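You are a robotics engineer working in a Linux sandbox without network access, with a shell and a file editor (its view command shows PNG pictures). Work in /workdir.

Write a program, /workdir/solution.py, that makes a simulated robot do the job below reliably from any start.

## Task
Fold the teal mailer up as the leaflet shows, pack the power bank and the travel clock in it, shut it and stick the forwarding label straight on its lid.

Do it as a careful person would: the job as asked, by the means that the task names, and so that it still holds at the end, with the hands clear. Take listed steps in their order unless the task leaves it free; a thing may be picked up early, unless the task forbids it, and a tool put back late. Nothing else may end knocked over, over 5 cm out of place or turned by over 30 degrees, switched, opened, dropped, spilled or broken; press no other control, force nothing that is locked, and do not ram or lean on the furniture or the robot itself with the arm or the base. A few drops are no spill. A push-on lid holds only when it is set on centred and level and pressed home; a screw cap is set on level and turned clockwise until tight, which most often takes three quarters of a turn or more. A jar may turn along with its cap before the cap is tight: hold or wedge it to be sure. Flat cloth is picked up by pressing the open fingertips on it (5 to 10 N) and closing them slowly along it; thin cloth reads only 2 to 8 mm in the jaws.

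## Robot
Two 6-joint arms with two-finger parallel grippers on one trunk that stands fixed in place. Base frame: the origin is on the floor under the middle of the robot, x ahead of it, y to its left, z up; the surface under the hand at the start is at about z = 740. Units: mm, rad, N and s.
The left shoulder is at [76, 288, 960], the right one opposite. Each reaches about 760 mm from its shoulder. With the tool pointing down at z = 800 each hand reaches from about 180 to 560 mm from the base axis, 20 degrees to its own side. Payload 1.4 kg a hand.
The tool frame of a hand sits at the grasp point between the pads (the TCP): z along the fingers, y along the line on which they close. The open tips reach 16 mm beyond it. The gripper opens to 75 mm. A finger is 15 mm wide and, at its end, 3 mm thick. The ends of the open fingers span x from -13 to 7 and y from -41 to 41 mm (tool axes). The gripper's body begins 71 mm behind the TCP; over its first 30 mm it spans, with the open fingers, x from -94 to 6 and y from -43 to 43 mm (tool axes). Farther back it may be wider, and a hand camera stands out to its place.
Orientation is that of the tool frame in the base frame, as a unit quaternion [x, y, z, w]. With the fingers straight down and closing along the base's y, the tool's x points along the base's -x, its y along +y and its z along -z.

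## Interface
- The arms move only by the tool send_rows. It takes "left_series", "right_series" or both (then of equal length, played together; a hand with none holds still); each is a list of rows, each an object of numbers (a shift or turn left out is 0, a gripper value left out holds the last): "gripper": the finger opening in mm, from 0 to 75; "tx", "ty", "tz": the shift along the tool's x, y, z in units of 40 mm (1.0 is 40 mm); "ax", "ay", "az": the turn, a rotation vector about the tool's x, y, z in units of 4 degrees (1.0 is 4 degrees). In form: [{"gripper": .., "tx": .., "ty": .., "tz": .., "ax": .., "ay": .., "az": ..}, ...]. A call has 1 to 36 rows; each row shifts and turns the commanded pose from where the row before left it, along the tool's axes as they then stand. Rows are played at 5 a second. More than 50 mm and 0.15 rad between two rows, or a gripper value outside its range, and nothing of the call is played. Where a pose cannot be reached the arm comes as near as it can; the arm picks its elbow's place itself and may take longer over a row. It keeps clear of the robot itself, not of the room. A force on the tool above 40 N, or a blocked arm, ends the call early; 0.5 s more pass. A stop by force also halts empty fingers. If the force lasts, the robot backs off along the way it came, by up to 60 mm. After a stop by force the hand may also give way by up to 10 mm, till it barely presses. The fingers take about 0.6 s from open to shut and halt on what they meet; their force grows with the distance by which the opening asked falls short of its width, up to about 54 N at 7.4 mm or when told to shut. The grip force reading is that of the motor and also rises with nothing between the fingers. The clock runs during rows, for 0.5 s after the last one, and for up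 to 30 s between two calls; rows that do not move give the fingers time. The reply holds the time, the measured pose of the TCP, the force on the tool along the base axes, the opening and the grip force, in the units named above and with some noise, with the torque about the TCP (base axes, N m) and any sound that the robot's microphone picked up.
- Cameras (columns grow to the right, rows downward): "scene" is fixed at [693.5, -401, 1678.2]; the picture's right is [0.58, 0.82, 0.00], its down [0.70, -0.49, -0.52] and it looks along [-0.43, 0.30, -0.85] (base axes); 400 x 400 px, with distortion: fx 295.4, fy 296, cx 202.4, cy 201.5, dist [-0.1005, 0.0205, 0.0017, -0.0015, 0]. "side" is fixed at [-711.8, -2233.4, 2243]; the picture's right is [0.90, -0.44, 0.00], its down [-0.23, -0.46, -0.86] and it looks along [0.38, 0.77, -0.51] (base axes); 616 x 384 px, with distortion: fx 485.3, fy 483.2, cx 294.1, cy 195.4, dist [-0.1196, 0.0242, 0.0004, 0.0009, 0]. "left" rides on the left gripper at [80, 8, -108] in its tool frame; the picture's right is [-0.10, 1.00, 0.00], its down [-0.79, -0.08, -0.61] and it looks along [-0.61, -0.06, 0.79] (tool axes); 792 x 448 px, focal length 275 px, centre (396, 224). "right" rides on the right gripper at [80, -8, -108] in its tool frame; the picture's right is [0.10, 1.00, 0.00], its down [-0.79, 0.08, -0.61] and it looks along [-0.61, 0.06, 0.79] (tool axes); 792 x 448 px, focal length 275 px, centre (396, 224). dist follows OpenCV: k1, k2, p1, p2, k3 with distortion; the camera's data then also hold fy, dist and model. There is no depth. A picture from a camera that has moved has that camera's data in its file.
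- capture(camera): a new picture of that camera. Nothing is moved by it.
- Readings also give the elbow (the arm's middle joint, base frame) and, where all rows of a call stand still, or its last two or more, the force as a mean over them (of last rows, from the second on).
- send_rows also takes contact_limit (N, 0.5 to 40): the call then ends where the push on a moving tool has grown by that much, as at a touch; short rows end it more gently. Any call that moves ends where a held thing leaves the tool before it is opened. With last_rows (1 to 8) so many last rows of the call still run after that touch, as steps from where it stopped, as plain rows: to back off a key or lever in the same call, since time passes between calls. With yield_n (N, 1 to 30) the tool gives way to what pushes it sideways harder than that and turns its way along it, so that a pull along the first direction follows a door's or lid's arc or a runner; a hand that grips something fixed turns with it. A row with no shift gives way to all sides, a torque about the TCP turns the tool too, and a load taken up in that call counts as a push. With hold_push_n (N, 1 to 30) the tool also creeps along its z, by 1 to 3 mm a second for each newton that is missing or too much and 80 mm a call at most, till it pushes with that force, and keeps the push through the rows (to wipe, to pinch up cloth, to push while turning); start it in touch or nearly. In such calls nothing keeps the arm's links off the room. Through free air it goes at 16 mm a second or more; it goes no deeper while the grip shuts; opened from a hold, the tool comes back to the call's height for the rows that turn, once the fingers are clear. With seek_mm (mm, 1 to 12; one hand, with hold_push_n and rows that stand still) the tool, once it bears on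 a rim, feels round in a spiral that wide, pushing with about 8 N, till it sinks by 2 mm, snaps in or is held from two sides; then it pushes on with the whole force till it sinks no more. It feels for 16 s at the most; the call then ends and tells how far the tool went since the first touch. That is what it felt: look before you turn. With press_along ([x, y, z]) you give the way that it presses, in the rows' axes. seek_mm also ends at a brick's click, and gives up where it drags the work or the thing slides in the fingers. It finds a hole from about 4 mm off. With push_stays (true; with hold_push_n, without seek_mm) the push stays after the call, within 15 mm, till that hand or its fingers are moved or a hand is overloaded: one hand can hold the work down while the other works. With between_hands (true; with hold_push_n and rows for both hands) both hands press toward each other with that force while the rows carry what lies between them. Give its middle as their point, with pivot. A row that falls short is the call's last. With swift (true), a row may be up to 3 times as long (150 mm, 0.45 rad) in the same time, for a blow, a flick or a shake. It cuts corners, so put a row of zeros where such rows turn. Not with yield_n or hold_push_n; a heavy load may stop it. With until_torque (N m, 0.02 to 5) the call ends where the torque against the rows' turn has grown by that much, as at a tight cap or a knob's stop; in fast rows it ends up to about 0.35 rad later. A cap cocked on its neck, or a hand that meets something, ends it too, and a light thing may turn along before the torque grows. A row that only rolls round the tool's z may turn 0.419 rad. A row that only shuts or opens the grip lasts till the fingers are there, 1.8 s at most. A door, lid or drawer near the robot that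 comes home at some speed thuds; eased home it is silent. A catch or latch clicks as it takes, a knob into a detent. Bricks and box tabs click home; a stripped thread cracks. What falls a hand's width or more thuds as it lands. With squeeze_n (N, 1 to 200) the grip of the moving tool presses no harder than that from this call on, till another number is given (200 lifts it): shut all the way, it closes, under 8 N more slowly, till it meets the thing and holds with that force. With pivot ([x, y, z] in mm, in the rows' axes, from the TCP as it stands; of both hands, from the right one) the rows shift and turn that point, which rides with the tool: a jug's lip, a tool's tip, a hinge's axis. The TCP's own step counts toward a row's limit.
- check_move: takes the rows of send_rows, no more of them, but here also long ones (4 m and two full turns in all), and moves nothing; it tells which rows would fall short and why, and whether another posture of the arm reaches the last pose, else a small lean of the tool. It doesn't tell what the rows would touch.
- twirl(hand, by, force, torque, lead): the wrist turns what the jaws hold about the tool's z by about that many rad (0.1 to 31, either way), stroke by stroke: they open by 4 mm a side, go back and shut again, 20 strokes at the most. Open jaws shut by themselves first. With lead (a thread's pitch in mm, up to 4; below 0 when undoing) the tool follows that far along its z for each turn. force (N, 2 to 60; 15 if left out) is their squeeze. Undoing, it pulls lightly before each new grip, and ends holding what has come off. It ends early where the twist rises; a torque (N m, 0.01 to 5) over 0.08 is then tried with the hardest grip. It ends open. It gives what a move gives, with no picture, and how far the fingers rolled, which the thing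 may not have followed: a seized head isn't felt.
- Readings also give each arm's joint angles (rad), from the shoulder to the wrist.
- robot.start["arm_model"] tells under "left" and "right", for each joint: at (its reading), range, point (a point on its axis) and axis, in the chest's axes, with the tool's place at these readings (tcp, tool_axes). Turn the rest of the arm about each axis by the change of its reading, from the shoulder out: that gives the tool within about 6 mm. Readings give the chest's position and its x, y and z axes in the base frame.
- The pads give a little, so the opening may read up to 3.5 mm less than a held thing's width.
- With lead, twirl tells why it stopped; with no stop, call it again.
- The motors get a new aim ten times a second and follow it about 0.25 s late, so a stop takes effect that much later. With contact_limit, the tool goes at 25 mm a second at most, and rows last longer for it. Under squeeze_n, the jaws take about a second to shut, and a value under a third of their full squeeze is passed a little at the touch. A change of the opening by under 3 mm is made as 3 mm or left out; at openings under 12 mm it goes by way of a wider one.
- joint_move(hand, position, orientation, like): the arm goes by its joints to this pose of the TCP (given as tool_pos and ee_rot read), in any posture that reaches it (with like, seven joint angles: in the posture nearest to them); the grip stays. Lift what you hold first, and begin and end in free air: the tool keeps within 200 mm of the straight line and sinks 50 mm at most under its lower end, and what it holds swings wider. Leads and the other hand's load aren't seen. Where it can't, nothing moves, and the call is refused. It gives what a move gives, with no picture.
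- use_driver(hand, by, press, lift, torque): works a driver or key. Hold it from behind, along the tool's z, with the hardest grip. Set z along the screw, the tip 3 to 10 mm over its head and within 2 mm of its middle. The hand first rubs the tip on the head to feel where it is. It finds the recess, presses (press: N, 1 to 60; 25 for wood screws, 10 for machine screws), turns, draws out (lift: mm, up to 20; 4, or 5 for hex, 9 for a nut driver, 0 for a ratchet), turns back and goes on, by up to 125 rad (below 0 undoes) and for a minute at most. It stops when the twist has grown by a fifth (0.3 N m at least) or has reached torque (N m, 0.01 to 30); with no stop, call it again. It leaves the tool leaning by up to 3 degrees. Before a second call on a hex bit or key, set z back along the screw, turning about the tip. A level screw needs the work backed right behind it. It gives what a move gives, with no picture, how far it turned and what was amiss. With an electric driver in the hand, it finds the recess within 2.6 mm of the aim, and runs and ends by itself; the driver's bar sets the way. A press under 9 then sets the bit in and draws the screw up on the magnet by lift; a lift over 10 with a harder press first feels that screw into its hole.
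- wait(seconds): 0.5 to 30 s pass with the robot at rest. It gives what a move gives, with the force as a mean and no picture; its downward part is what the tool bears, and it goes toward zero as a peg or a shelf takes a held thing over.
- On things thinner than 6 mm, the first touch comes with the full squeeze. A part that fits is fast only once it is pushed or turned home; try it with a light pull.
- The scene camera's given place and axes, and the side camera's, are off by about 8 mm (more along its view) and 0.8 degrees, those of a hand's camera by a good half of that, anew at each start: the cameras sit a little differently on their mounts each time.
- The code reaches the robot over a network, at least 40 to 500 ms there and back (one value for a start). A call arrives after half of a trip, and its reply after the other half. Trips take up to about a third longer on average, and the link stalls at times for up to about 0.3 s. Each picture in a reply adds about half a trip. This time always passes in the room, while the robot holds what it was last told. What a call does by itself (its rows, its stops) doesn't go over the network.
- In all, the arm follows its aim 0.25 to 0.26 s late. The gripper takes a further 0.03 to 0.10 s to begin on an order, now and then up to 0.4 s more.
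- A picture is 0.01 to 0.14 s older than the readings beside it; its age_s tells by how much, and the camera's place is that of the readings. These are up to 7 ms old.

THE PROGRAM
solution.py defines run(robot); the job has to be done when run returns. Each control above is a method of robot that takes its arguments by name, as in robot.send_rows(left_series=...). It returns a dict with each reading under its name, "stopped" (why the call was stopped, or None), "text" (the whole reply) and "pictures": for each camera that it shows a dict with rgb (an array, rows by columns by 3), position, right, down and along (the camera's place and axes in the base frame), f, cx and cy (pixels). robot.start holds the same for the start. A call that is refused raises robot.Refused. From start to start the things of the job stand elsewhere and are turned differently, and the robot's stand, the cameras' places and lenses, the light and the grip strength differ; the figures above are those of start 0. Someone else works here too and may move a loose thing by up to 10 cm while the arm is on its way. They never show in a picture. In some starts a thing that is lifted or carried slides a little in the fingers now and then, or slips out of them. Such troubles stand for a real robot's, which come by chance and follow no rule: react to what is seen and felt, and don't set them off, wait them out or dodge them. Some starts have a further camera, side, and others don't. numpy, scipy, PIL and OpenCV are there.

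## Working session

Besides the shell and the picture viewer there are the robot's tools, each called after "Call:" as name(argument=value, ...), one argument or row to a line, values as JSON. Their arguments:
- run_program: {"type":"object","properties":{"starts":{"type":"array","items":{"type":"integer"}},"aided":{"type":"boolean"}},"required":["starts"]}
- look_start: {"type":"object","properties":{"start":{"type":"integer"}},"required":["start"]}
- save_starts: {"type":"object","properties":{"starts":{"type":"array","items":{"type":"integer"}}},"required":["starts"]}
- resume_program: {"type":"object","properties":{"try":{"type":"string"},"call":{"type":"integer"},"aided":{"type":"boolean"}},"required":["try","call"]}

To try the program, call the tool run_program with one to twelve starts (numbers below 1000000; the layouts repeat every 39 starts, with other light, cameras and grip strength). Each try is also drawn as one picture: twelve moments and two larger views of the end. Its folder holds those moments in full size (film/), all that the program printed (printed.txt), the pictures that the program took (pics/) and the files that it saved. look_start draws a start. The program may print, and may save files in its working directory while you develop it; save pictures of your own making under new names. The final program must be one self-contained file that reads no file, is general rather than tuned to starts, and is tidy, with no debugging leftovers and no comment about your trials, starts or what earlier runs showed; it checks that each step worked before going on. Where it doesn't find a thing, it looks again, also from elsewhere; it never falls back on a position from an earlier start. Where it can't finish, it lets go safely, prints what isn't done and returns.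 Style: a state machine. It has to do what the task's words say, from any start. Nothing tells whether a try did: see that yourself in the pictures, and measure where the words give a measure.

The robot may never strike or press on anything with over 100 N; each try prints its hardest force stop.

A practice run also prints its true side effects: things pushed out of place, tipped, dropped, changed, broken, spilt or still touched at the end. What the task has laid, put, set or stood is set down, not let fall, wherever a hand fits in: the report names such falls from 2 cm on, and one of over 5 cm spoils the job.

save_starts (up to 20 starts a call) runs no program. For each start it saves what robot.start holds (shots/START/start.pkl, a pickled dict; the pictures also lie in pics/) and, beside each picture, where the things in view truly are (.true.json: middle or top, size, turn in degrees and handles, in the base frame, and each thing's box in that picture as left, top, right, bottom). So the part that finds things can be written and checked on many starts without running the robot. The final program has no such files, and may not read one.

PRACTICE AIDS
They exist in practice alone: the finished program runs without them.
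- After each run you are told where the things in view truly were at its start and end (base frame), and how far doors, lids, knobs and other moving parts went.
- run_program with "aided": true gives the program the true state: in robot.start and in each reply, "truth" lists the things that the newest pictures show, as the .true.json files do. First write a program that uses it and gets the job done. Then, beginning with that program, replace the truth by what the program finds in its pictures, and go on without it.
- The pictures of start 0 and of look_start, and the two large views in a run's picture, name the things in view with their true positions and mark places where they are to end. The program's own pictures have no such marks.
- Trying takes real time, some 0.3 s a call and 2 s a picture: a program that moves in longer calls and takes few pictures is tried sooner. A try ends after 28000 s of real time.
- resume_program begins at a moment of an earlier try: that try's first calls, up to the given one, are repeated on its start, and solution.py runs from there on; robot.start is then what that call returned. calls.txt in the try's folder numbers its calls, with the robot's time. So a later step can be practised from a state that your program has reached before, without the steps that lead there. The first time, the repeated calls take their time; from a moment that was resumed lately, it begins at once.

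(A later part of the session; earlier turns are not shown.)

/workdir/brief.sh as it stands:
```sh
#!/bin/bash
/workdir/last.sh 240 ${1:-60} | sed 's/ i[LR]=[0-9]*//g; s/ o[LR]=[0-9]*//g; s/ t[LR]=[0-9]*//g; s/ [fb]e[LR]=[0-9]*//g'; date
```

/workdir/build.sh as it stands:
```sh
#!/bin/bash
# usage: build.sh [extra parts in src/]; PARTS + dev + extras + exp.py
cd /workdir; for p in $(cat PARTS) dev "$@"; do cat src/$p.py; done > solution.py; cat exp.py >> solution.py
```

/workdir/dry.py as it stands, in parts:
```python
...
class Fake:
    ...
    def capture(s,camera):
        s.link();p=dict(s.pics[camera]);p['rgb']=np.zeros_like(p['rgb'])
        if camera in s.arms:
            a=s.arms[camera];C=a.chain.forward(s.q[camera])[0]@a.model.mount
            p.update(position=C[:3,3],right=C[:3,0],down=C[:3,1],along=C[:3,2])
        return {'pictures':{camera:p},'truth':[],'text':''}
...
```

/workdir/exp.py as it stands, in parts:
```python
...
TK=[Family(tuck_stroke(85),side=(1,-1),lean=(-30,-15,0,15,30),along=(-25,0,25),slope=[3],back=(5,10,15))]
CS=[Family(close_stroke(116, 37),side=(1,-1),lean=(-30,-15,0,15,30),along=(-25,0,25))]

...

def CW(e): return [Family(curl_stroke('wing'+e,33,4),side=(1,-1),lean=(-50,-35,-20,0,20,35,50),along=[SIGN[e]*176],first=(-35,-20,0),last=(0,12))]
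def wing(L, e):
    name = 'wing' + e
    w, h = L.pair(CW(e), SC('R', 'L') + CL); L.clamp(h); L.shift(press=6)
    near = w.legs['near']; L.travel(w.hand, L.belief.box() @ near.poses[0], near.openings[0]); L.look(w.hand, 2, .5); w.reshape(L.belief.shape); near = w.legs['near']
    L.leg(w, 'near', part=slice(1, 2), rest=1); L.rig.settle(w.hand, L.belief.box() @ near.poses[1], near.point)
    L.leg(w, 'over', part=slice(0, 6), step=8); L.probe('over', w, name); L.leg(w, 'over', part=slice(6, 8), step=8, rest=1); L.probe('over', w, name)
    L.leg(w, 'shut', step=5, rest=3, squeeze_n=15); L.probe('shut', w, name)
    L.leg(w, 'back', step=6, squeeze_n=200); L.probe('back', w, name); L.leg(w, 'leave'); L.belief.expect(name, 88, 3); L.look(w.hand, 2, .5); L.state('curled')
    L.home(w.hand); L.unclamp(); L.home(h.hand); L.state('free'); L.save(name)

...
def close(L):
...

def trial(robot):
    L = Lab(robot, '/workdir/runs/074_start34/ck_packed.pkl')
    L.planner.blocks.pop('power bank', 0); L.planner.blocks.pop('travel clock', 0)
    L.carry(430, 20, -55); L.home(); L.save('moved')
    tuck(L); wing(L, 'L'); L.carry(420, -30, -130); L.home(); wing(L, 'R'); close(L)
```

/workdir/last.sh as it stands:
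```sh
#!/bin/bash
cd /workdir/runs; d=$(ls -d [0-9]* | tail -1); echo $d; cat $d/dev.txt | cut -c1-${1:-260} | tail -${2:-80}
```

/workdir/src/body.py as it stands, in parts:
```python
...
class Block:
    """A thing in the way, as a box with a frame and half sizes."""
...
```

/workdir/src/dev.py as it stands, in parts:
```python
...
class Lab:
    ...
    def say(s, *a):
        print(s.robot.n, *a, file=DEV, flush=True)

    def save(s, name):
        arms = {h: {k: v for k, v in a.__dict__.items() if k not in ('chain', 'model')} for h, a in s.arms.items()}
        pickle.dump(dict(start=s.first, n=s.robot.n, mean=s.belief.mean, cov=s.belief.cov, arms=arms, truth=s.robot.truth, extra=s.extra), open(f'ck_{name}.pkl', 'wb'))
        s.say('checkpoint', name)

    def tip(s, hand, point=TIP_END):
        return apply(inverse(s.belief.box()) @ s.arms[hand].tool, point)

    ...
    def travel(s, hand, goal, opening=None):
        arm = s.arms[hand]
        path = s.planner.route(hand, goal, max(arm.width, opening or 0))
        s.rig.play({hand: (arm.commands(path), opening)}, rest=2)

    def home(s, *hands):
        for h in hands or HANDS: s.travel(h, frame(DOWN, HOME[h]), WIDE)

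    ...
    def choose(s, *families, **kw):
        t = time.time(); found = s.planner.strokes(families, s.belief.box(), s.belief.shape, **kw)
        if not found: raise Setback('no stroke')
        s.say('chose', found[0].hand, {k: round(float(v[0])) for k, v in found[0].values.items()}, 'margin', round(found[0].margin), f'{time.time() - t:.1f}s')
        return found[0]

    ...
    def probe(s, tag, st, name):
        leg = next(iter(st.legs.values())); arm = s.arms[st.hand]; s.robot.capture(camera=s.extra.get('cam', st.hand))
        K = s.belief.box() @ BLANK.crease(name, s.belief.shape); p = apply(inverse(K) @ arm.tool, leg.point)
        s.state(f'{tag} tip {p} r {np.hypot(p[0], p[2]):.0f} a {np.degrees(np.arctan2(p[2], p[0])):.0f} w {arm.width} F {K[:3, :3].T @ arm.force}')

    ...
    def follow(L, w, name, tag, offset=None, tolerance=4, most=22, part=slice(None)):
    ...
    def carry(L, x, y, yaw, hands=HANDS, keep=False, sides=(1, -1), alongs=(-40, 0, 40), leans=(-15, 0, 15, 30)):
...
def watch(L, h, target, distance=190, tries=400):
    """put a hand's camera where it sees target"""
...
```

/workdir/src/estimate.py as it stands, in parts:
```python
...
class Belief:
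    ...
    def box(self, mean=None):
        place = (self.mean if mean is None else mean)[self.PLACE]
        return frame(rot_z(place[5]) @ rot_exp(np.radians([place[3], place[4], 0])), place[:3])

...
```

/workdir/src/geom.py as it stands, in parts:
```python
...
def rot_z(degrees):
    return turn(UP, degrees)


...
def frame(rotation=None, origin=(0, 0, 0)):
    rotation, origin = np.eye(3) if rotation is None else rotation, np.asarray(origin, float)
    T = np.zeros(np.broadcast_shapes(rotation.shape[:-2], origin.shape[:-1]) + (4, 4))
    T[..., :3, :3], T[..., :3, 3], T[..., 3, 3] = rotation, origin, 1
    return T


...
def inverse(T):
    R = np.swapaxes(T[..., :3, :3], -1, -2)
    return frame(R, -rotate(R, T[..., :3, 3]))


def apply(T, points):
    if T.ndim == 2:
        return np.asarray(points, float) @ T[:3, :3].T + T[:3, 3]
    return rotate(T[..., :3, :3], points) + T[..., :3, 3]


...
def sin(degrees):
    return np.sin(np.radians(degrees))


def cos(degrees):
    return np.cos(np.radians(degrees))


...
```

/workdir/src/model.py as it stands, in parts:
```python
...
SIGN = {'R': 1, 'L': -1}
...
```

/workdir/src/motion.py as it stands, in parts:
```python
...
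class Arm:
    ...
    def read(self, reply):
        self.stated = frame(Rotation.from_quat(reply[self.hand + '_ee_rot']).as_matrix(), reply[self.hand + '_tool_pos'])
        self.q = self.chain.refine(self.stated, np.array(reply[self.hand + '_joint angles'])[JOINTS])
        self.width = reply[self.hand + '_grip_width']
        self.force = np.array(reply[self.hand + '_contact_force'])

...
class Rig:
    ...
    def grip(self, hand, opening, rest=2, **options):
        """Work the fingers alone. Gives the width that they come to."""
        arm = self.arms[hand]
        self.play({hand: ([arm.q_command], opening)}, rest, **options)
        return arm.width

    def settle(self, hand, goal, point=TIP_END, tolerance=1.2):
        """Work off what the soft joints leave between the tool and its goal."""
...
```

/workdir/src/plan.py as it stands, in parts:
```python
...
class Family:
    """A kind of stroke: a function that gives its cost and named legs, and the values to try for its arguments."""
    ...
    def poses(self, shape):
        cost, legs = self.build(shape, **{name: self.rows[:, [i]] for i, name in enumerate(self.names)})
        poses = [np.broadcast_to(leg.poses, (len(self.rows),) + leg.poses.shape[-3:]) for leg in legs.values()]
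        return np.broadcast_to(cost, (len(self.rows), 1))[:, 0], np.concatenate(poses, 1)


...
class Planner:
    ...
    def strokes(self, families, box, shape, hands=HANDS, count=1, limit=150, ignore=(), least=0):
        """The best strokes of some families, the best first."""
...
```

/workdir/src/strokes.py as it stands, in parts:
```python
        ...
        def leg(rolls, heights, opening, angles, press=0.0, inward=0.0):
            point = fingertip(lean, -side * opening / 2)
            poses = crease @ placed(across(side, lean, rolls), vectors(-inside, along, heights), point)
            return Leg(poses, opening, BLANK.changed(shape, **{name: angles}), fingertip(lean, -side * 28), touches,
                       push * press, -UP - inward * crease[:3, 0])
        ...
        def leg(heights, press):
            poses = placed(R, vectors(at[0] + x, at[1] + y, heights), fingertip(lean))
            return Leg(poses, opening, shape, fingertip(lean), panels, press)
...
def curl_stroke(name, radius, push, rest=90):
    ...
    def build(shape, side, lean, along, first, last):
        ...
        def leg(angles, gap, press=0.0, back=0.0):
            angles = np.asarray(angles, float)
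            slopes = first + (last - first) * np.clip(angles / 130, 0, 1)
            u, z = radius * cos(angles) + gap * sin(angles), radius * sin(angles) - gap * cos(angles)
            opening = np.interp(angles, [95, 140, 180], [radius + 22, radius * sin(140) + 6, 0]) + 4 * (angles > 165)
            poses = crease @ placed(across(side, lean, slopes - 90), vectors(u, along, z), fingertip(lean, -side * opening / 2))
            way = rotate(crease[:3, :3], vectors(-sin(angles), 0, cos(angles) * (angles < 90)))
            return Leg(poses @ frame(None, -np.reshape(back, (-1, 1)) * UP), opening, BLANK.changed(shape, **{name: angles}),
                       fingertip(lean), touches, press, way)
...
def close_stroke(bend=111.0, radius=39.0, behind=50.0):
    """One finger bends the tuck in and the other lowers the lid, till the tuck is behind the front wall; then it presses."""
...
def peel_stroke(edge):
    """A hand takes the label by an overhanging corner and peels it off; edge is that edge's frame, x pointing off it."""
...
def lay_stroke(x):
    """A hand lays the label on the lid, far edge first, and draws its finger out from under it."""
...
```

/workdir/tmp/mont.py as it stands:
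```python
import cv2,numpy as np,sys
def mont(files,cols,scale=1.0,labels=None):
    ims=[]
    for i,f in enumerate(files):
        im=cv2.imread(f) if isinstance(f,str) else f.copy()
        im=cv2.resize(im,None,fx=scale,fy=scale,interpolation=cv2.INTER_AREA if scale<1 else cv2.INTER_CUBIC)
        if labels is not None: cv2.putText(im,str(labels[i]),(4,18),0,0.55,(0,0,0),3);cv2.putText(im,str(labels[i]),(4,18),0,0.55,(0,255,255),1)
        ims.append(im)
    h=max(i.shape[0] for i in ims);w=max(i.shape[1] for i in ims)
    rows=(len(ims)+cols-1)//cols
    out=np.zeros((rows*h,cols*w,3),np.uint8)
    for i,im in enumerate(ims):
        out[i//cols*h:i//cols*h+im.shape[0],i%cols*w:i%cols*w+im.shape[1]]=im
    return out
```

```bash
cd /workdir; ./brief.sh 90
```

```text
090_start34
556 carry left {'side': array([-1.]), 'lean': array([15.]), 'along': array([-40.])} 13.75
558 look left 222 333 0.34 [425.7  15.4 741.4   0.    0.  -91.5] true [429.0, 16.0, 741.0] -92.0
565 clamped tip [-36.8 -54.8  36.8] w 2.6 F [-0.2 -0.1  0.7] | [429.0, 16.0, 742.0] -91.0 0 b=89 f=91
570 shifted tip [-36.4 -52.7  36.3] w 2.6 F [ 3.3 -3.6 -0.5] | [436.0, 22.0, 742.0] -54.0 0 b=90 f=90
575 look left 212 302 0.5 [433.1  22.  741.4  -0.   -0.  -54.4] true [436.0, 22.0, 741.0] -54.0
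577 checkpoint moved
577 pair left {'side': 1, 'lean': 30, 'along': 25, 'slope': 30, 'back': 30} 20 hold {'side': -1, 'lean': 45, 'along': 0} 15 score -5 2.1s
579 look right 349 449 0.37 [432.8  23.8 741.4  -0.    0.  -54.4] true [436.0, 22.0, 741.0] -54.0
586 clamped tip [87.2  1.8 41.1] w 9.0 F [-0.8 -0.9  2.7] | [436.0, 20.0, 742.0] -54.0 1 b=90 f=90
589 shifted tip [87.2  1.3 40.6] w 8.8 F [ 2.  -0.4  7. ] | [436.0, 20.0, 743.0] -54.0 1 b=90 f=90
591 look left 151 197 0.4 [434.1  20.6 741.4   0.    0.  -53.9] true [436.0, 20.0, 743.0] -54.0
597 in tip [38.  21.8 -7. ] r 39 a -10 w 53.8 F [ 2.3 -1.2  1. ] | [436.0, 20.0, 743.0] -54.0 1 b=90 f=90
599 shut tip [30.7 21.8 24.1] r 39 a 38 w 2.1 F [ 2.9 -4.1 -0.7] | [437.0, 20.0, 743.0] -54.0 1 b=90 f=90 tuck=26
601 over tip [ -8.   22.8 -17.2] r 19 a -115 w 2.1 F [7.7 0.  1.6] | [436.0, 18.0, 741.0] -53.0 0 b=86 f=90 lid=-22 tuck=108
602  | [436.0, 18.0, 741.0] -53.0 0 b=86 f=90 lid=-23 tuck=108
604 back tip [16.9 22.6 29.1] r 34 a 60 w 1.9 F [ 0.5  0.8 -1.7] | [437.0, 19.0, 742.0] -54.0 0 b=91 f=90 tuck=62
608 look left 222 319 0.42 [433.9  19.4 741.4   0.    0.  -53.5] true [437.0, 19.0, 742.0] -54.0
608 tucked | [437.0, 19.0, 742.0] -54.0 0 b=91 f=90 lid=-6 tuck=58
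614 look right 328 422 0.34 [432.6  18.7 741.4   0.    0.  -52.7] true [435.0, 17.0, 741.0] -53.0
616 free | [435.0, 17.0, 741.0] -53.0 0 f=90 lid=-6 tuck=58
616 checkpoint tuck
616 pair left {'side': 1, 'lean': -20, 'along': -176, 'first': 0, 'last': 0} 21 hold {'side': -1, 'lean': 30, 'along': -20} 19 score 12 0.9s
618 look right 371 449 0.51 [433.3  18.8 741.4   0.    0.  -52.5] true [435.0, 17.0, 741.0] -53.0
624 clamped tip [ 88.1 -16.7  40.9] w 9.0 F [3.1 1.7 0.4] | [436.0, 15.0, 743.0] -52.0 1 b=91 f=90 lid=-6 tuck=58
627 shifted tip [ 86.5 -16.3  40.6] w 9.0 F [-3.  -1.4  8.5] | [436.0, 15.0, 743.0] -52.0 1 b=91 f=90 lid=-6 tuck=58
629 look left 236 450 0.35 [434.   14.8 741.4   0.    0.  -52.3] true [436.0, 15.0, 744.0] -52.0
635 over tip [  -4.6 -172.4   11.5] r 12 a 112 w 48.8 F [ 5.6 -0.9  1.3] | [437.0, 14.0, 745.0] -52.0 2 f=90 lid=-6 wingL=92
637 over tip [ -24.  -171.8   11.1] r 26 a 155 w 24.0 F [ 6.4 -1.3  2.5] | [438.0, 14.0, 745.0] -53.0 2 f=90 lid=-7 wingL=130
639 shut tip [ -29.3 -171.2    3.6] r 29 a 173 w 10.4 F [ 3.4 -2.1  3.4] | [439.0, 14.0, 745.0] -53.0 2 f=90 lid=-8 wingL=163
641 back tip [   2.4 -175.1    7.5] r 8 a 72 w 54.9 F [-2.9  2.6 -1.3] | [439.0, 13.0, 745.0] -53.0 2 f=90 wingL=91
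643 look left 169 330 0.36 [437.4  13.3 741.4  -0.    0.  -53. ] true [440.0, 13.0, 745.0] -53.0
643 curled | [440.0, 13.0, 745.0] -53.0 2 b=91 f=90 wingL=91
649 look right 357 427 0.42 [437.3  13.6 741.4  -0.    0.  -52.3] true [439.0, 12.0, 741.0] -52.0
650 free | [439.0, 12.0, 741.0] -52.0 0 f=90 lid=-7 tuck=58 wingL=91
650 checkpoint wingL
650 carry right {'side': array([1.]), 'lean': array([30.]), 'along': array([40.])} 2.858692497282945
652 look right 203 347 0.47 [436.2  12.7 741.4  -0.    0.  -53.1] true [439.0, 12.0, 741.0] -52.0
659 clamped tip [ 38.3 -54.2  39.9] w 2.6 F [0.6 0.4 0.7] | [441.0, 14.0, 742.0] -52.0 0 b=91 f=91 lid=-7
664 shifted tip [ 37.4 -56.1  40.2] w 2.6 F [-2.8 -1.3 -0.1] | [424.0, -31.0, 742.0] -129.0 0 b=91 f=91 lid=-7
669 look right 231 376 0.51 [ 420.9  -28.4  741.4    0.    -0.  -130.1] true [424.0, -31.0, 741.0] -129.0
671 pair right {'side': -1, 'lean': -35, 'along': 176, 'first': -20, 'last': 0} 12 hold {'side': 1, 'lean': -15, 'along': -20} 11 score 9 1.3s
673 look left 93 154 0.36 [ 422.5  -33.3  741.4    0.    -0.  -129.6] true [424.0, -31.0, 741.0] -129.0
678 clamped tip [-16.2 -57.1  37.5] w 2.6 F [-4.8  1.4  1.8] | [425.0, -32.0, 741.0] -129.0 0 b=90 f=90
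681 shifted tip [-16.3 -57.5  36.5] w 2.6 F [-3.9  1.1  6.7] | [425.0, -32.0, 741.0] -129.0 0 b=90 f=90
683 look right 315 386 0.26 [ 423.4  -33.2  741.4    0.     0.  -129.5] true [425.0, -32.0, 741.0] -129.0
688 over tip [-11.5 188.7  -2. ] r 12 a -170 w 51.4 F [-1.9 -0.5 -5.2] | [426.0, -31.0, 743.0] -129.0 2 f=91 lid=11 wingL=91
690 over tip [-27.2 183.6   4.1] r 28 a 172 w 23.2 F [5.4 1.6 0.5] | [426.0, -31.0, 742.0] -129.0 1 f=90 lid=11 tuck=57 wingR=7
692 shut tip [-32.2 179.3  -1.7] r 32 a -177 w 10.6 F [2.3 0.  2.9] | [426.0, -31.0, 742.0] -129.0 0 f=90 lid=7 tuck=57
694 back tip [ -6.7 187.3  -6.9] r 10 a -134 w 54.7 F [-0.8  0.  -0.2] | [425.0, -31.0, 742.0] -130.0 1 f=90 lid=8 wingL=91
696 look right 209 283 0.44 [ 421.5  -31.1  741.4    0.    -0.  -129.8] true [425.0, -31.0, 741.0] -130.0
696 curled | [425.0, -31.0, 741.0] -130.0 0 b=91 f=90
702 look left 76 147 0.51 [ 425.5  -34.6  741.4    0.    -0.  -129.7] true [424.0, -31.0, 741.0] -130.0
703 free | [424.0, -31.0, 741.0] -130.0 0 b=91 f=89 tuck=57
703 checkpoint wingR
703 chose right {'side': -1, 'lean': 30, 'along': 0} margin 23 0.0s
705 look right 139 159 0.36 [ 422.8  -30.1  741.4    0.    -0.  -130. ] true [424.0, -31.0, 741.0] -130.0
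712 over1 e [-1.8 -0.1  3. ] o [-4.9  1.4  2.3] lid 4.8 tuck 71.3 A [ -5.6  -3.8 -23. ] B r 37 a 69 w 61.0 F [ 0.3 -7.3  3.7] [425.0, -31.0, 741.0] -129.0 0
715 over2 e [-1.5 -1.4  4.9] o [-7.5 -3.1 10. ] lid 7.1 tuck 84.9 A [-21.1  -3.6 -17.4] B r 38 a 83 w 61.0 F [-0.9 -2.8  0.9] [425.0, -31.0, 741.0] -129.0 0
718 over3 e [-2.  -3.   1.8] o [-10.2  -7.4  13.3] lid 9.8 tuck 91.7 A [-31.3  -4.5 -14.1] B r 38 a 89 w 61.0 F [ 0.2 -3.2  1. ] [425.0, -31.0, 741.0] -129.0 0
720 over4 e [ 0.8  0.1 -2.3] o [-9.6 -7.3 11.5] lid 12.1 tuck 95.8 A [-38.1  -2.2  -5.1] B r 40 a 93 w 57.9 F [ 2.9 -4.   1.6] [425.0, -30.0, 741.0] -129.0 0
724 shut0 e [ 1.3  2.5 -1.6] o [-6.6 -0.5  3.4] lid 14.8 tuck 103.7 A [-44.8  -1.3   0.9] B r 41 a 101 w 54.2 F [ 4.4 -3.9  2. ] [425.0, -30.0, 741.0] -129.0 0
728 shut1 e [ 1.2 -2.3  2.8] o [-3.1 -3.1  6.6] lid 12.3 tuck 121.5 A [-53.9  -1.5  -0.7] B r 43 a 119 w 50.6 F [ 1.  -0.9  0.7] [424.0, -29.0, 741.0] -129.0 0
733 swing0 e [ 0.2 -3.   0.4] o [ -2.1 -13.2   6.5] lid 17.8 tuck 125.2 A [-52.4  -1.2   2.4] B r 50 a 120 w 49.1 F [-0.3  3.8 -3.5] [422.0, -28.0, 741.0] -130.0 0
737 swing1 e [ 0.1 -2.3 -1.6] o [ -1.6 -20.6   2.2] lid 27.7 tuck 125.9 A [-51.8  -1.7   2.4] B r 52 a 121 w 49.3 F [ 1.1  4.8 -5. ] [421.0, -27.0, 741.0] -130.0 0
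741 swing2 e [ 0.6  2.1 -0.5] o [ -0.2 -20.1  -3.5] lid 43.2 tuck 124.4 A [-51.1  -0.4   2.1] B r 48 a 118 w 49.3 F [ 4.4  0.2 -5.1] [420.0, -27.0, 741.0] -130.0 0
744 lower0 e [ 0.7  1.3 -1.7] o [  0.3 -19.1  -4.9] lid 48.9 tuck 124.5 A [-51.4  -0.6   1.3] B r 48 a 119 w 49.3 F [ 3.5  0.1 -5.3] [420.0, -27.0, 741.0] -130.0 0
747 lower1 e [ 1.3  3.9 -1.6] o [  2.2 -15.1  -8.9] lid 56.7 tuck 123.9 A [-49.9  -0.3   2.5] B r 47 a 116 w 49.3 F [ 5.1 -0.3 -5.4] [420.0, -27.0, 741.0] -130.0 0
750 lower2 e [ 0.8  3.9 -1. ] o [  3.4  -9.7 -11.5] lid 63.9 tuck 123.8 A [-50.2  -0.4   1.8] B r 46 a 117 w 49.3 F [ 6.  -1.4 -5. ] [420.0, -27.0, 741.0] -130.0 0
754 press0 e [3.  1.2 3.5] o [ 8.7 -8.  -8.5] lid 71.1 tuck 118.0 A [-51.   -1.    0.9] B r 30 a 109 w 49.4 F [ 2.5  0.5 -6.3] [425.0, -27.0, 741.0] -131.0 0
757 press1 e [ 2.6  0.4 -0.2] o [12.9 -9.7 -8.8] lid 70.5 tuck 103.3 A [-51.   -1.1   0.6] B r 23 a 89 w 56.0 F [-1.3  5.5 -3. ] [425.0, -27.0, 741.0] -130.0 0
759 press2 e [-0.7  1.6  0.5] o [12.3 -8.5 -8.4] lid 79.0 tuck 98.9 A [-53.9  -1.1   0.3] B r 25 a 50 w 72.2 F [-0.9  1.5 -5.5] [420.0, -27.0, 741.0] -131.0 0
761 press3 e [ 0.2  2.2 -0.9] o [12.5 -6.7 -9. ] lid 88.9 tuck 90.8 A [-53.3  -1.1  -0.1] B r 25 a 48 w 72.2 F [ 0.1  0.4 -7.3] [420.0, -27.0, 741.0] -131.0 0
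763 press4 e [0.1 1.9 0.5] o [12.5 -5.1 -8.6] lid 89.2 tuck 90.4 A [-53.5  -1.1   0.9] B r 25 a 50 w 72.2 F [ 0.8 -2.3 -8. ] [420.0, -27.0, 741.0] -131.0 0
765 left lid 81.9 tuck 96.5 A [-40.7 -31.9 -53.9] B r 42 a -48 w 72.0 F [0.3 5.  0.6] [420.0, -27.0, 742.0] -131.0 0
767 look right 252 267 0.27 [ 413.1  -29.5  741.4    0.     0.  -130.8] true [420.0, -27.0, 742.0] -131.0
769 end | [420.0, -27.0, 742.0] -131.0 0 b=90 f=89 lid=82 tuck=96 wingR=-21
769 checkpoint closed
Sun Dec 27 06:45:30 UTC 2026
```

```bash
cd /workdir; ls runs/090_start34/pics | tail -60 | tr '\n' ' '; cat pics.py
```

```text
749_right.json 749_right.png 751_right.json 751_right.png 753_right.json 753_right.png 758_scene.json 758_scene.png 759_left.json 759_left.png 762_right.json 762_right.png 769_scene.json 769_scene.png 772_scene.json 772_scene.png 775_scene.json 775_scene.png 777_scene.json 777_scene.png 781_scene.json 781_scene.png 785_scene.json 785_scene.png 786_right.json 786_right.png 790_scene.json 790_scene.png 794_scene.json 794_scene.png 798_scene.json 798_scene.png 799_right.json 799_right.png 801_scene.json 801_scene.png 804_scene.json 804_scene.png 807_scene.json 807_scene.png 808_right.json 808_right.png 811_scene.json 811_scene.png 814_scene.json 814_scene.png 816_scene.json 816_scene.png 818_scene.json 818_scene.png 820_scene.json 820_scene.png 822_scene.json 822_scene.png 823_scene.json 823_scene.png 824_right.json 824_right.png 826_scene.json 826_scene.png import sys,glob,cv2
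sys.path.insert(0,'/workdir/tmp')
from mont import mont
import argparse
a=argparse.ArgumentParser();a.add_argument('-d',default='');a.add_argument('-c',default='');a.add_argument('-n',type=int,default=6);a.add_argument('-s',type=float,default=0.8);a.add_argument('-k',type=int,default=2);a.add_argument('-f',default='');a.add_argument('--crop',default='');a.add_argument('--film',action='store_true')
a=a.parse_args()
d=sorted(glob.glob('/workdir/runs/'+a.d+'*'))[-1]
fs=sorted(glob.glob(d+('/film/*.png' if a.film else '/pics/*'+a.c+'*.png')),key=lambda f:(len(f.split('/')[-1].split('_')[0]),f))
if a.f: fs=[f for f in fs if f.split('/')[-1].split('_')[0].lstrip('0') in a.f.split(',')]
else: fs=fs[-a.n:]
ims=[cv2.imread(f) for f in fs]
if a.crop: x0,y0,x1,y1=map(int,a.crop.split(','));ims=[i[y0:y1,x0:x1] for i in ims]
cv2.imwrite('/workdir/tmp/a.png',mont(ims,a.k,a.s,[f.split('/')[-1][:-4] for f in fs]));print(d,[f.split('/')[-1] for f in fs])
```

```bash
cd /workdir; ls runs/090_start34/pics/*.png | sed 's/.*\///' | sort -n | awk -F_ '$1>715 && $1<765' | tr '\n' ' '; python3 pics.py -f 744,747,749,753 -s 0.9
```

```text
716_right.png 721_scene.png 725_scene.png 726_right.png 730_left.png 735_left.png 738_scene.png 740_right.png 745_right.png 747_right.png 749_right.png 751_right.png 753_right.png 758_scene.png 759_left.png 762_right.png /workdir/runs/090_start34 ['747_right.png', '749_right.png', '753_right.png']
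```

View /workdir/tmp/a.png

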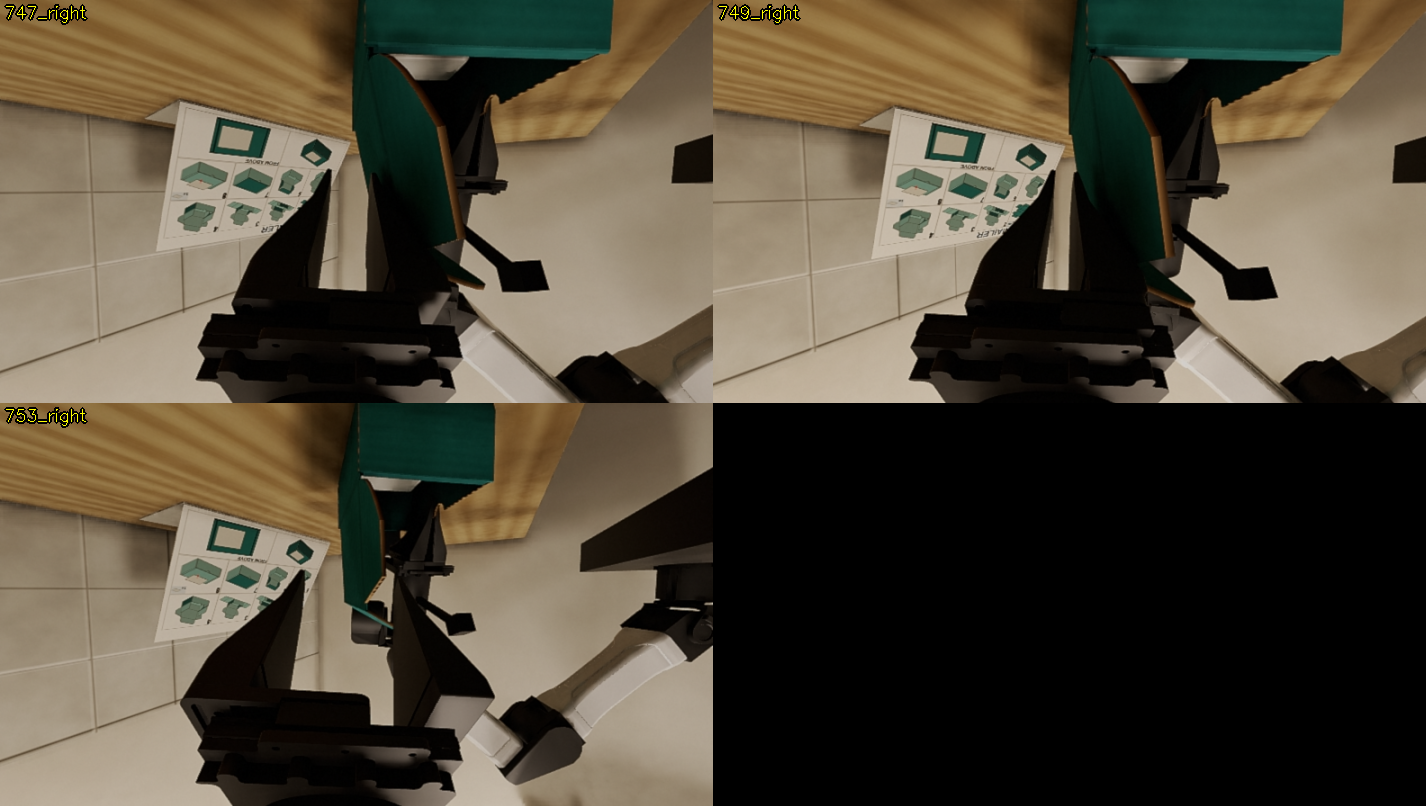

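```bash
cd /workdir; python3 - <<'E'
s=open('src/strokes.py').read()
s=s.replace("""            u, z = radius * cos(angles) + gap * sin(angles), radius * sin(angles) - gap * cos(angles)
            opening = np.interp(angles, [95, 140, 180]""","""            reach = np.interp(angles, [20, 80], [radius + 8, radius])
            u, z = reach * cos(angles) + gap * sin(angles), reach * sin(angles) - gap * cos(angles)
            opening = np.interp(angles, [95, 140, 180]""")
open('src/strokes.py','w').write(s)
e=open('exp.py').read()
e=e.replace("along=[SIGN[e]*176],first=(-35,-20,0),last=(0,12))]","along=[SIGN[e]*165],first=(-35,-20,0),last=(0,12))]")
e=e.replace("""    L.leg(w, 'over', part=slice(0, 6), step=8); L.probe('over', w, name); L.leg(w, 'over', part=slice(6, 8), step=8, rest=1); L.probe('over', w, name)
""","""    L.follow(w, 'over', name, part=slice(1, 8), tolerance=6, most=12)
""")
a=e.index("def trial")
e=e[:a]+'''def label(L):
    t = L.robot.truth['forwarding label']; c = np.array([555, 296, 815.]); h = 'left'; arm = L.arms[h]
    L.planner.blocks['feeder'] = Block(frame(rot_z(-37), c) @ frame(None, (49, 0, -38)), (60, 60, 37))
    edge = inverse(L.belief.box()) @ frame(rot_z(-217), c) @ frame(None, (35, 0, 0))
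    w = L.choose(Family(peel_stroke(edge), side=[1], lean=[0], slope=[20]), hands=[h])
    def see(tag, *cams):
        for cam in cams: L.robot.capture(camera=cam)
        l, f = L.robot.now.get('forwarding label', {}), L.robot.now.get('label feeder', {}); m = L.robot.truth['teal mailer']
        L.say(tag, 'tip', L.tip(h), arm.width, arm.force, 'label', apply(inverse(frame(rot_z(m['yaw']), m['centre'])), l.get('centre', (0, 0, 0))), l.get('yaw', 0) - m['yaw'], l.get('tilt'), l.get('foot_top_z'), 'box', m['centre'], m['yaw'], f.get('centre'))
    near = w.legs['near']; L.travel(h, L.belief.box() @ near.poses[0], near.openings[0]); L.leg(w, 'near', part=slice(1, 2), rest=1); L.rig.settle(h, L.belief.box() @ near.poses[1], near.point)
    L.leg(w, 'in', step=6, rest=1); L.rig.settle(h, L.belief.box() @ w.legs['in'].poses[0], near.point); see('in', h)
    L.rig.grip(h, 0, rest=4); L.leg(w, 'peel', step=5, rest=4); see('peel', 'scene'); L.leg(w, 'lift', step=5, rest=1); see('lift', 'scene')
    L.save('peeled')
    w = L.choose(Family(lay_stroke(12), facing=(90, -90), side=[1], lean=[0], slope=(20, 25, 30, 35)), hands=[h])
    near = w.legs['near']; L.travel(h, L.belief.box() @ near.poses[0], 0); L.rig.settle(h, L.belief.box() @ near.poses[0], near.point)
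    watch(L, 'right', L.belief.box()[:3, 3] + (0, 0, 80)); see('near', 'right'); L.save('above')
    L.leg(w, 'near', part=slice(1, 2), rest=1); L.rig.settle(h, L.belief.box() @ near.poses[1], near.point); see('near', 'right')
    for i in range(4): L.leg(w, 'down', part=slice(i, i + 1), step=4, rest=1); L.rig.settle(h, L.belief.box() @ w.legs['down'].poses[i], near.point, 2); see('down', 'right')
    L.extra['lay'] = w.values; L.save('laid')

def trial(robot):
    L = Lab(robot, '/workdir/runs/090_start34/ck_wingL.pkl')
    L.planner.blocks.pop('power bank', 0); L.planner.blocks.pop('travel clock', 0)
    L.carry(420, -30, -130); L.home(); wing(L, 'R'); close(L); label(L)
'''
e=e.replace("CS=[Family(close_stroke(116, 37)","CS=[Family(close_stroke(112, 37)")
open('exp.py','w').write(e)
E
./build.sh; python3 dry.py 34
```

```text
671 pair right {'side': -1, 'lean': -20, 'along': 165, 'first': 0, 'last': 0} 14 hold {'side': 1, 'lean': -15, 'along': -20} 12 score 10 0.9s
720 chose right {'side': -1, 'lean': 30, 'along': -25} margin 20 0.0s
783 chose left {'side': 1, 'lean': 0, 'slope': 20} margin 19 0.0s
798 chose left {'facing': -90, 'side': 1, 'lean': 0, 'slope': 25} margin 18 0.0s
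dry done, clock 213
```

Call:
resume_program(
  try="090_start34",
  call=650,
  aided=true,
)

```text
start 34: the program ran to its end; ended at 1574 s after 180 calls; force stops 0; side effects: parcel label is still touched; picture: runs/091_start34/film.png
truly, at the start (base frame, mm): teal mailer middle [417.0, -26.0, 741.0], turned -120.0 degrees; power bank middle [588.0, -297.0, 748.0], turned -177.0 degrees; teal mailer inside top [420.0, -28.0, 743.0], turned -120.0 degrees; travel clock middle [507.0, -442.0, 749.0], turned -10.0 degrees; forwarding label middle [557.0, 295.0, 815.0], turned -127.0 degrees; teal mailer right inner wall middle [323.0, -190.0, 741.0], turned to 0.0 degrees (shut 90.0, open 0.0); teal mailer right wall top middle [340.0, -161.0, 741.0], turned to -0.0 degrees (shut 90.0, open 0.0); teal mailer right outer wall middle [357.0, -130.0, 741.0], turned to -0.0 degrees (shut 90.0, open 0.0); teal mailer right front ear middle [287.0, -78.0, 741.0], turned to -0.0 degrees (shut 90.0, open 0.0); teal mailer front wall middle [341.0, 17.0, 741.0], turned to 0.0 degrees (shut 90.0, open 0.0); teal mailer right back ear middle [437.0, -165.0, 741.0], turned to -0.0 degrees (shut 90.0, open 0.0); teal mailer left front ear middle [396.0, 112.0, 741.0], turned to -0.0 degrees (shut 90.0, open 0.0); teal mailer left outer wall middle [477.0, 78.0, 741.0], turned to -0.0 degrees (shut 90.0, open 0.0); teal mailer back wall middle [493.0, -70.0, 741.0], turned to -0.0 degrees (shut 90.0, open 0.0); teal mailer right lid wing middle [519.0, -200.0, 741.0], turned to 0.0 degrees (shut 90.0, open 0.0); teal mailer left wall top middle [494.0, 108.0, 741.0], turned to -0.0 degrees (shut 90.0, open 0.0)
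truly, at the end (base frame, mm): power bank middle [446.0, 12.0, 751.0], turned 51.0 degrees; travel clock middle [409.0, -41.0, 752.0], turned 51.0 degrees; forwarding label middle [417.0, -24.0, 812.0], turned -126.0 degrees; teal mailer lid middle [423.0, -15.0, 806.0], turned to 87.8 degrees (shut 90.0, open 0.0); teal mailer tuck flap middle [381.0, 20.0, 780.0], turned to 91.7 degrees (shut 90.0, open 0.0); teal mailer left wall top middle [477.0, 51.0, 805.0], turned to 81.6 degrees (shut 90.0, open 0.0); teal mailer left lid wing middle [472.0, 45.0, 783.0], turned to 90.4 degrees (shut 90.0, open 0.0); teal mailer left inner wall middle [475.0, 48.0, 775.0], turned to 97.7 degrees (shut 90.0, open 0.0); teal mailer right lid wing middle [361.0, -90.0, 816.0], turned to -25.1 degrees (shut 90.0, open 0.0); teal mailer right wall top middle [368.0, -80.0, 804.0], turned to 94.3 degrees (shut 90.0, open 0.0); teal mailer left outer wall middle [479.0, 54.0, 773.0], turned to 89.6 degrees (shut 90.0, open 0.0); teal mailer back wall middle [466.0, -50.0, 773.0], turned to 90.6 degrees (shut 90.0, open 0.0); teal mailer right outer wall middle [366.0, -82.0, 773.0], turned to 89.5 degrees (shut 90.0, open 0.0); label feeder middle [594.0, 267.0, 777.0], turned -126.0 degrees
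truly, parts that move: teal mailer right inner wall turns from 90 (shut) to 0 (open) degrees: 0 at the start, 0 to 86.1 on the way, 85.1 at the end; teal mailer right wall top turns from 90 (shut) to 0 (open) degrees: -0 at the start, -0 to 95 on the way, 94.3 at the end; teal mailer right outer wall turns from 90 (shut) to 0 (open) degrees: -0 at the start, -0 to 89.7 on the way, 89.5 at the end; teal mailer right front ear turns from 90 (shut) to 0 (open) degrees: -0 at the start, -0 to 89.5 on the way, 89.5 at the end; teal mailer front wall turns from 90 (shut) to 0 (open) degrees: 0 at the start, 0 to 91.2 on the way, 89.3 at the end; teal mailer right back ear turns from 90 (shut) to 0 (open) degrees: -0 at the start, -0 to -0 on the way, -0 at the end; teal mailer left front ear turns from 90 (shut) to 0 (open) degrees: -0 at the start, -0 to 89.5 on the way, 89.5 at the end; teal mailer left outer wall turns from 90 (shut) to 0 (open) degrees: -0 at the start, -0 to 89.6 on the way, 89.6 at the end
```

```bash
cd /workdir; ./brief.sh 56; python3 pics.py -c right -n 6 -s 0.8
```

```text
091_start34
671 pair right {'side': -1, 'lean': -20, 'along': 165, 'first': -20, 'last': 0} 11 hold {'side': 1, 'lean': -15, 'along': -20} 11 score 9 0.9s
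673 look left 90 155 0.39 [ 423.6  -28.7  741.4    0.    -0.  -129.1] true [425.0, -25.0, 741.0] -128.0
680 clamped tip [-16.5 -59.8  36.3] w 2.4 F [ 3.5 -1.3  0.4] | [425.0, -26.0, 741.0] -129.0 0 b=91 f=90 lid=-6 wingL=91
683 shifted tip [-17.1 -60.   35.5] w 2.4 F [ 1.  -1.   6.6] | [425.0, -26.0, 742.0] -129.0 0 b=91 f=90 lid=-6 wingL=91
685 look right 391 465 0.37 [ 423.3  -27.6  741.4    0.    -0.  -129. ] true [425.0, -26.0, 742.0] -129.0
690 over e [ 2.4  0.7 -1.3] o [-0.3  9.3  1.4] tip [ 28.9 166.3 -13.6] r 32 a -25 w 54.6 F [1.4 1.5 2. ] | [423.0, -25.0, 743.0] -129.0 2 b=91 f=91 wingL=91 wingR=8
693 over e [ 1.7  0.1 -1.9] o [ 0.  11.8  0.8] tip [ 22.3 166.9  -3.4] r 23 a -9 w 54.6 F [ 2.1 -1.  -0.5] | [423.0, -25.0, 743.0] -129.0 2 b=91 f=91 wingL=91 wingR=18
697 over e [ 1.7 -4.1 -4.1] o [ 4.4 -4.  -6.2] tip [ 12.4 169.4  -0.9] r 12 a -4 w 54.6 F [-0.5 -2.2 -5.8] | [423.0, -25.0, 744.0] -130.0 2 b=91 f=91 lid=8 wingL=91 wingR=19
699 over e [-4.5 -3.7  0.3] o [ 0.8 -7.  -5.9] tip [  8.  165.    1.4] r 8 a 10 w 54.6 F [ 6.3  4.6 -3.1] | [424.0, -22.0, 742.0] -129.0 1 b=91 f=90 lid=11 wingL=91 wingR=31
702 over e [-2.7 -4.   2.6] o [ -3.2 -11.6  -0.5] tip [ -4.  162.7   3.8] r 6 a 136 w 49.3 F [ 4.2 -1.5 -7.8] | [427.0, -14.0, 742.0] -127.0 1 b=91 f=91 lid=12 wingL=91 wingR=40
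706 over e [-4.6 -6.8  4.1] o [-5.7 -9.5  4.5] tip [-11.8 161.4   3.4] r 12 a 164 w 37.0 F [ 8.4 -3.3 -2. ] | [430.0, -10.0, 742.0] -126.0 0 b=91 f=91 lid=11 tuck=58 wingL=91 wingR=38
710 over e [ 2.3 -4.6 -5. ] o [  1.  -11.1  -4.5] tip [-27.6 170.3   5.2] r 28 a 169 w 23.7 F [ 1.8  3.8 -3.4] | [429.0, -9.0, 742.0] -126.0 1 b=91 f=91 lid=10 tuck=58 wingL=91 wingR=20
712 shut tip [-29.6 166.1  -1.1] r 30 a -178 w 14.2 F [2.4 0.8 2.9] | [429.0, -9.0, 741.0] -126.0 0 b=91 f=90 tuck=58 wingR=20
714 back tip [ -2.8 173.8  -5.6] r 6 a -116 w 54.9 F [-1.5 -3.3 -0.8] | [426.0, -11.0, 741.0] -128.0 0 b=91 f=90 wingL=91 wingR=21
716 look right 228 300 0.38 [ 423.   -15.3  741.4   -0.    -0.  -128.5] true [426.0, -11.0, 741.0] -128.0
716 curled | [426.0, -11.0, 741.0] -128.0 0 b=91 f=90 wingL=91 wingR=20
722 look left 88 155 0.31 [ 427.3  -14.3  741.4    0.    -0.  -128.3] true [426.0, -11.0, 741.0] -128.0
723 free | [426.0, -11.0, 741.0] -128.0 0 f=89 tuck=58 wingL=91 wingR=20
723 checkpoint wingR
723 chose right {'side': -1, 'lean': 30, 'along': 0} margin 16 0.0s
725 look right 146 160 0.34 [ 424.   -12.3  741.4    0.    -0.  -128.1] true [426.0, -11.0, 741.0] -128.0
732 over1 e [-1.2  1.6  3. ] o [-4.8  2.5  3.2] lid 4.8 tuck 72.6 A [ -6.1  -1.3 -19.6] B r 40 a 72 w 61.0 F [ 0.4 -7.5  3.9] [426.0, -11.0, 741.0] -128.0 0
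735 over2 e [-1.3 -2.2  3.7] o [-7.1 -3.4 10.2] lid 6.5 tuck 85.3 A [-20.7  -1.7 -16. ] B r 40 a 84 w 61.0 F [-1.5 -2.9  0.7] [426.0, -11.0, 741.0] -128.0 0
738 over3 e [ 0.4 -2.8 -3.8] o [-8.2 -7.5  9.1] lid 8.3 tuck 86.2 A [-26.6  -0.4 -11.3] B r 42 a 84 w 61.0 F [ 1.1 -2.4 -0.3] [426.0, -11.0, 741.0] -128.0 0
740 over4 e [0.5 1.1 1.3] o [-7.8 -6.6 10.2] lid 13.6 tuck 100.5 A [-42.8  -0.3  -3.2] B r 42 a 97 w 58.2 F [ 4.8  0.6 -1.3] [426.0, -11.0, 741.0] -128.0 0
744 shut0 e [0.6 0.3 1.2] o [-6.3 -2.   6. ] lid 14.7 tuck 107.7 A [-48.7  -0.1   1.2] B r 43 a 104 w 55.5 F [ 3.2 -5.2  3.3] [426.0, -11.0, 741.0] -128.0 0
747 shut1 e [ 1.   0.5 -1.2] o [-5.2 -1.8  2.3] lid 15.0 tuck 111.0 A [-49.    0.5   1.2] B r 41 a 108 w 52.6 F [ 3.5  1.9 -2.7] [426.0, -11.0, 741.0] -128.0 0
750 swing0 e [ 0.3 -1.4  2.4] o [-4.9 -2.9  4.3] lid 22.8 tuck 119.8 A [-53.6  -0.2   2.6] B r 47 a 115 w 52.3 F [ 2.8  5.2 -4.4] [425.0, -10.0, 741.0] -128.0 0
754 swing1 e [ 0.2 -2.4  0.8] o [ -4.8 -10.6   5.6] lid 31.5 tuck 121.3 A [-53.   -0.4   3.3] B r 49 a 115 w 52.5 F [-0.7  5.3 -3.5] [425.0, -10.0, 741.0] -128.0 0
758 swing2 e [ 1.2 -4.2 -2.3] o [ -2.4 -21.7  -2.3] lid 37.9 tuck 123.6 A [-51.5   0.2   4.3] B r 56 a 117 w 52.6 F [ 0.3  5.2 -4.3] [425.0, -10.0, 741.0] -128.0 0
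762 lower0 e [ 1.4 -2.6 -2.4] o [ -0.1 -21.2  -5.8] lid 44.5 tuck 123.5 A [-51.3   0.8   4.3] B r 55 a 116 w 52.6 F [ 4.5  0.8 -4.7] [424.0, -10.0, 741.0] -128.0 0
765 lower1 e [ 2.  -2.3 -4.1] o [  2.5 -19.2 -10.4] lid 50.9 tuck 123.6 A [-51.3   0.2   3.7] B r 55 a 117 w 52.6 F [ 3.9  0.2 -6. ] [424.0, -9.0, 741.0] -128.0 0
768 lower2 e [ 2.  -1.1 -3.9] o [  4.4 -16.6 -13.8] lid 58.3 tuck 122.9 A [-51.    0.2   3.3] B r 53 a 116 w 52.6 F [ 3.7 -0.5 -7. ] [424.0, -9.0, 741.0] -128.0 0
772 press0 e [1.3 4.2 5.2] o [  6.2 -10.8  -6.1] lid 71.2 tuck 113.6 A [-49.8   0.3   2.5] B r 33 a 101 w 52.6 F [ 2.5 -2.9 -4.6] [424.0, -9.0, 741.0] -128.0 0
775 press1 e [-0.2  3.3  2.4] o [ 6.4 -7.  -2. ] lid 72.9 tuck 102.3 A [-50.6   0.    1.2] B r 22 a 81 w 57.9 F [-2.8  4.8 -1.8] [423.0, -9.0, 741.0] -128.0 0
777 press2 e [-1.4  0.2 -1.6] o [ 5.3 -6.8 -3.4] lid 76.6 tuck 100.4 A [-52.9  -0.9   1.4] B r 27 a 53 w 72.0 F [-0.1  0.3 -5.1] [423.0, -9.0, 741.0] -128.0 0
779 press3 e [-0.6  0.  -0.4] o [ 4.8 -6.8 -3.7] lid 88.9 tuck 90.7 A [-53.4  -0.9   0.7] B r 25 a 48 w 72.0 F [ 0.2  0.9 -6.7] [423.0, -9.0, 741.0] -128.0 0
781 press4 e [-0.5  0.3  0.7] o [ 4.4 -6.6 -3.2] lid 89.1 tuck 90.5 A [-53.1  -0.8   1.2] B r 25 a 49 w 72.0 F [  0.9  -6.3 -12.9] [423.0, -9.0, 741.0] -128.0 0
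783 left lid 82.7 tuck 96.0 A [-39.4 -32.2 -55.3] B r 44 a -49 w 71.8 F [-1.1  4.8  1.2] [423.0, -9.0, 741.0] -128.0 0
785 look right 259 272 0.29 [ 415.9  -11.6  741.4    0.    -0.  -128.4] true [423.0, -9.0, 741.0] -128.0
787 end | [423.0, -9.0, 741.0] -128.0 0 f=89 lid=83 tuck=96 wingL=90 wingR=-22
787 checkpoint closed
787 chose left {'side': 1, 'lean': 0, 'slope': 20} margin 19 0.0s
796 in tip [-372.5 -103.6   73.4] 43.5 [-1.4  0.9  2. ] label [-322.1  -81.6   74. ] 1.0 0 [815.0, 816.0] box [423.0, -9.0, 741.0] -128.0 [596.0, 266.0, 777.0]
799 peel tip [-370.3 -100.4   82.9] 0.0 [-7.  -5.  -4.7] label [-320.3  -78.9   84. ] 1.0 0 [815.0, 835.0] box [423.0, -9.0, 741.0] -128.0 [596.0, 266.0, 777.0]
801 lift tip [-367.8 -119.5  184.7] 0.0 [ 0.2 -0.8 -2.8] label [-321.7 -108.   164. ] -3.0 59 [873.0, 937.0] box [423.0, -9.0, 741.0] -128.0 [594.0, 267.0, 777.0]
801 checkpoint peeled
801 chose left {'facing': -90, 'side': 1, 'lean': 0, 'slope': 25} margin 15 0.0s
807 near tip [-30.8 -12.7 131. ] 0.0 [ 0.7  0.1 -2.2] label [-13.7   5.5 103. ] -9.0 59 [809.0, 880.0] box [421.0, -13.0, 741.0] -130.0 [594.0, 267.0, 777.0]
807 checkpoint above
812 near tip [-33.1 -13.1  97.8] 0.0 [-0.3 -0.7  2. ] label [-0.3  5.  88. ] 5.0 17 [809.0, 848.0] box [421.0, -13.0, 741.0] -130.0 [594.0, 267.0, 777.0]
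815 down tip [-32.9 -13.   87.3] 0.0 [ 3.2 -0.9 -2.9] label [ 9.1  6.3 81. ] 3.0 22 [808.0, 836.0] box [421.0, -13.0, 741.0] -130.0 [594.0, 267.0, 777.0]
820 down tip [-31.6 -15.2  81.7] 0.0 [-2.4  1.8  2.6] label [10.4  4.8 79. ] 3.0 12 [809.0, 831.0] box [421.0, -13.0, 741.0] -130.0 [594.0, 267.0, 777.0]
825 down tip [-30.6 -15.3  79.4] 0.0 [ 0.3  0.2 -2.7] label [11.1  5.4 78. ] 3.0 11 [809.0, 829.0] box [421.0, -13.0, 741.0] -130.0 [594.0, 267.0, 777.0]
830 down tip [-30.8 -17.   68.1] 0.0 [-1.8  2.1  5.1] label [11.  4. 71.] 4.0 2 [806.0, 818.0] box [421.0, -13.0, 741.0] -130.0 [594.0, 267.0, 777.0]
830 checkpoint laid
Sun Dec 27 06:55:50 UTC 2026
/workdir/runs/091_start34 ['869_right.png', '874_right.png', '877_right.png', '882_right.png', '887_right.png', '892_right.png']
```

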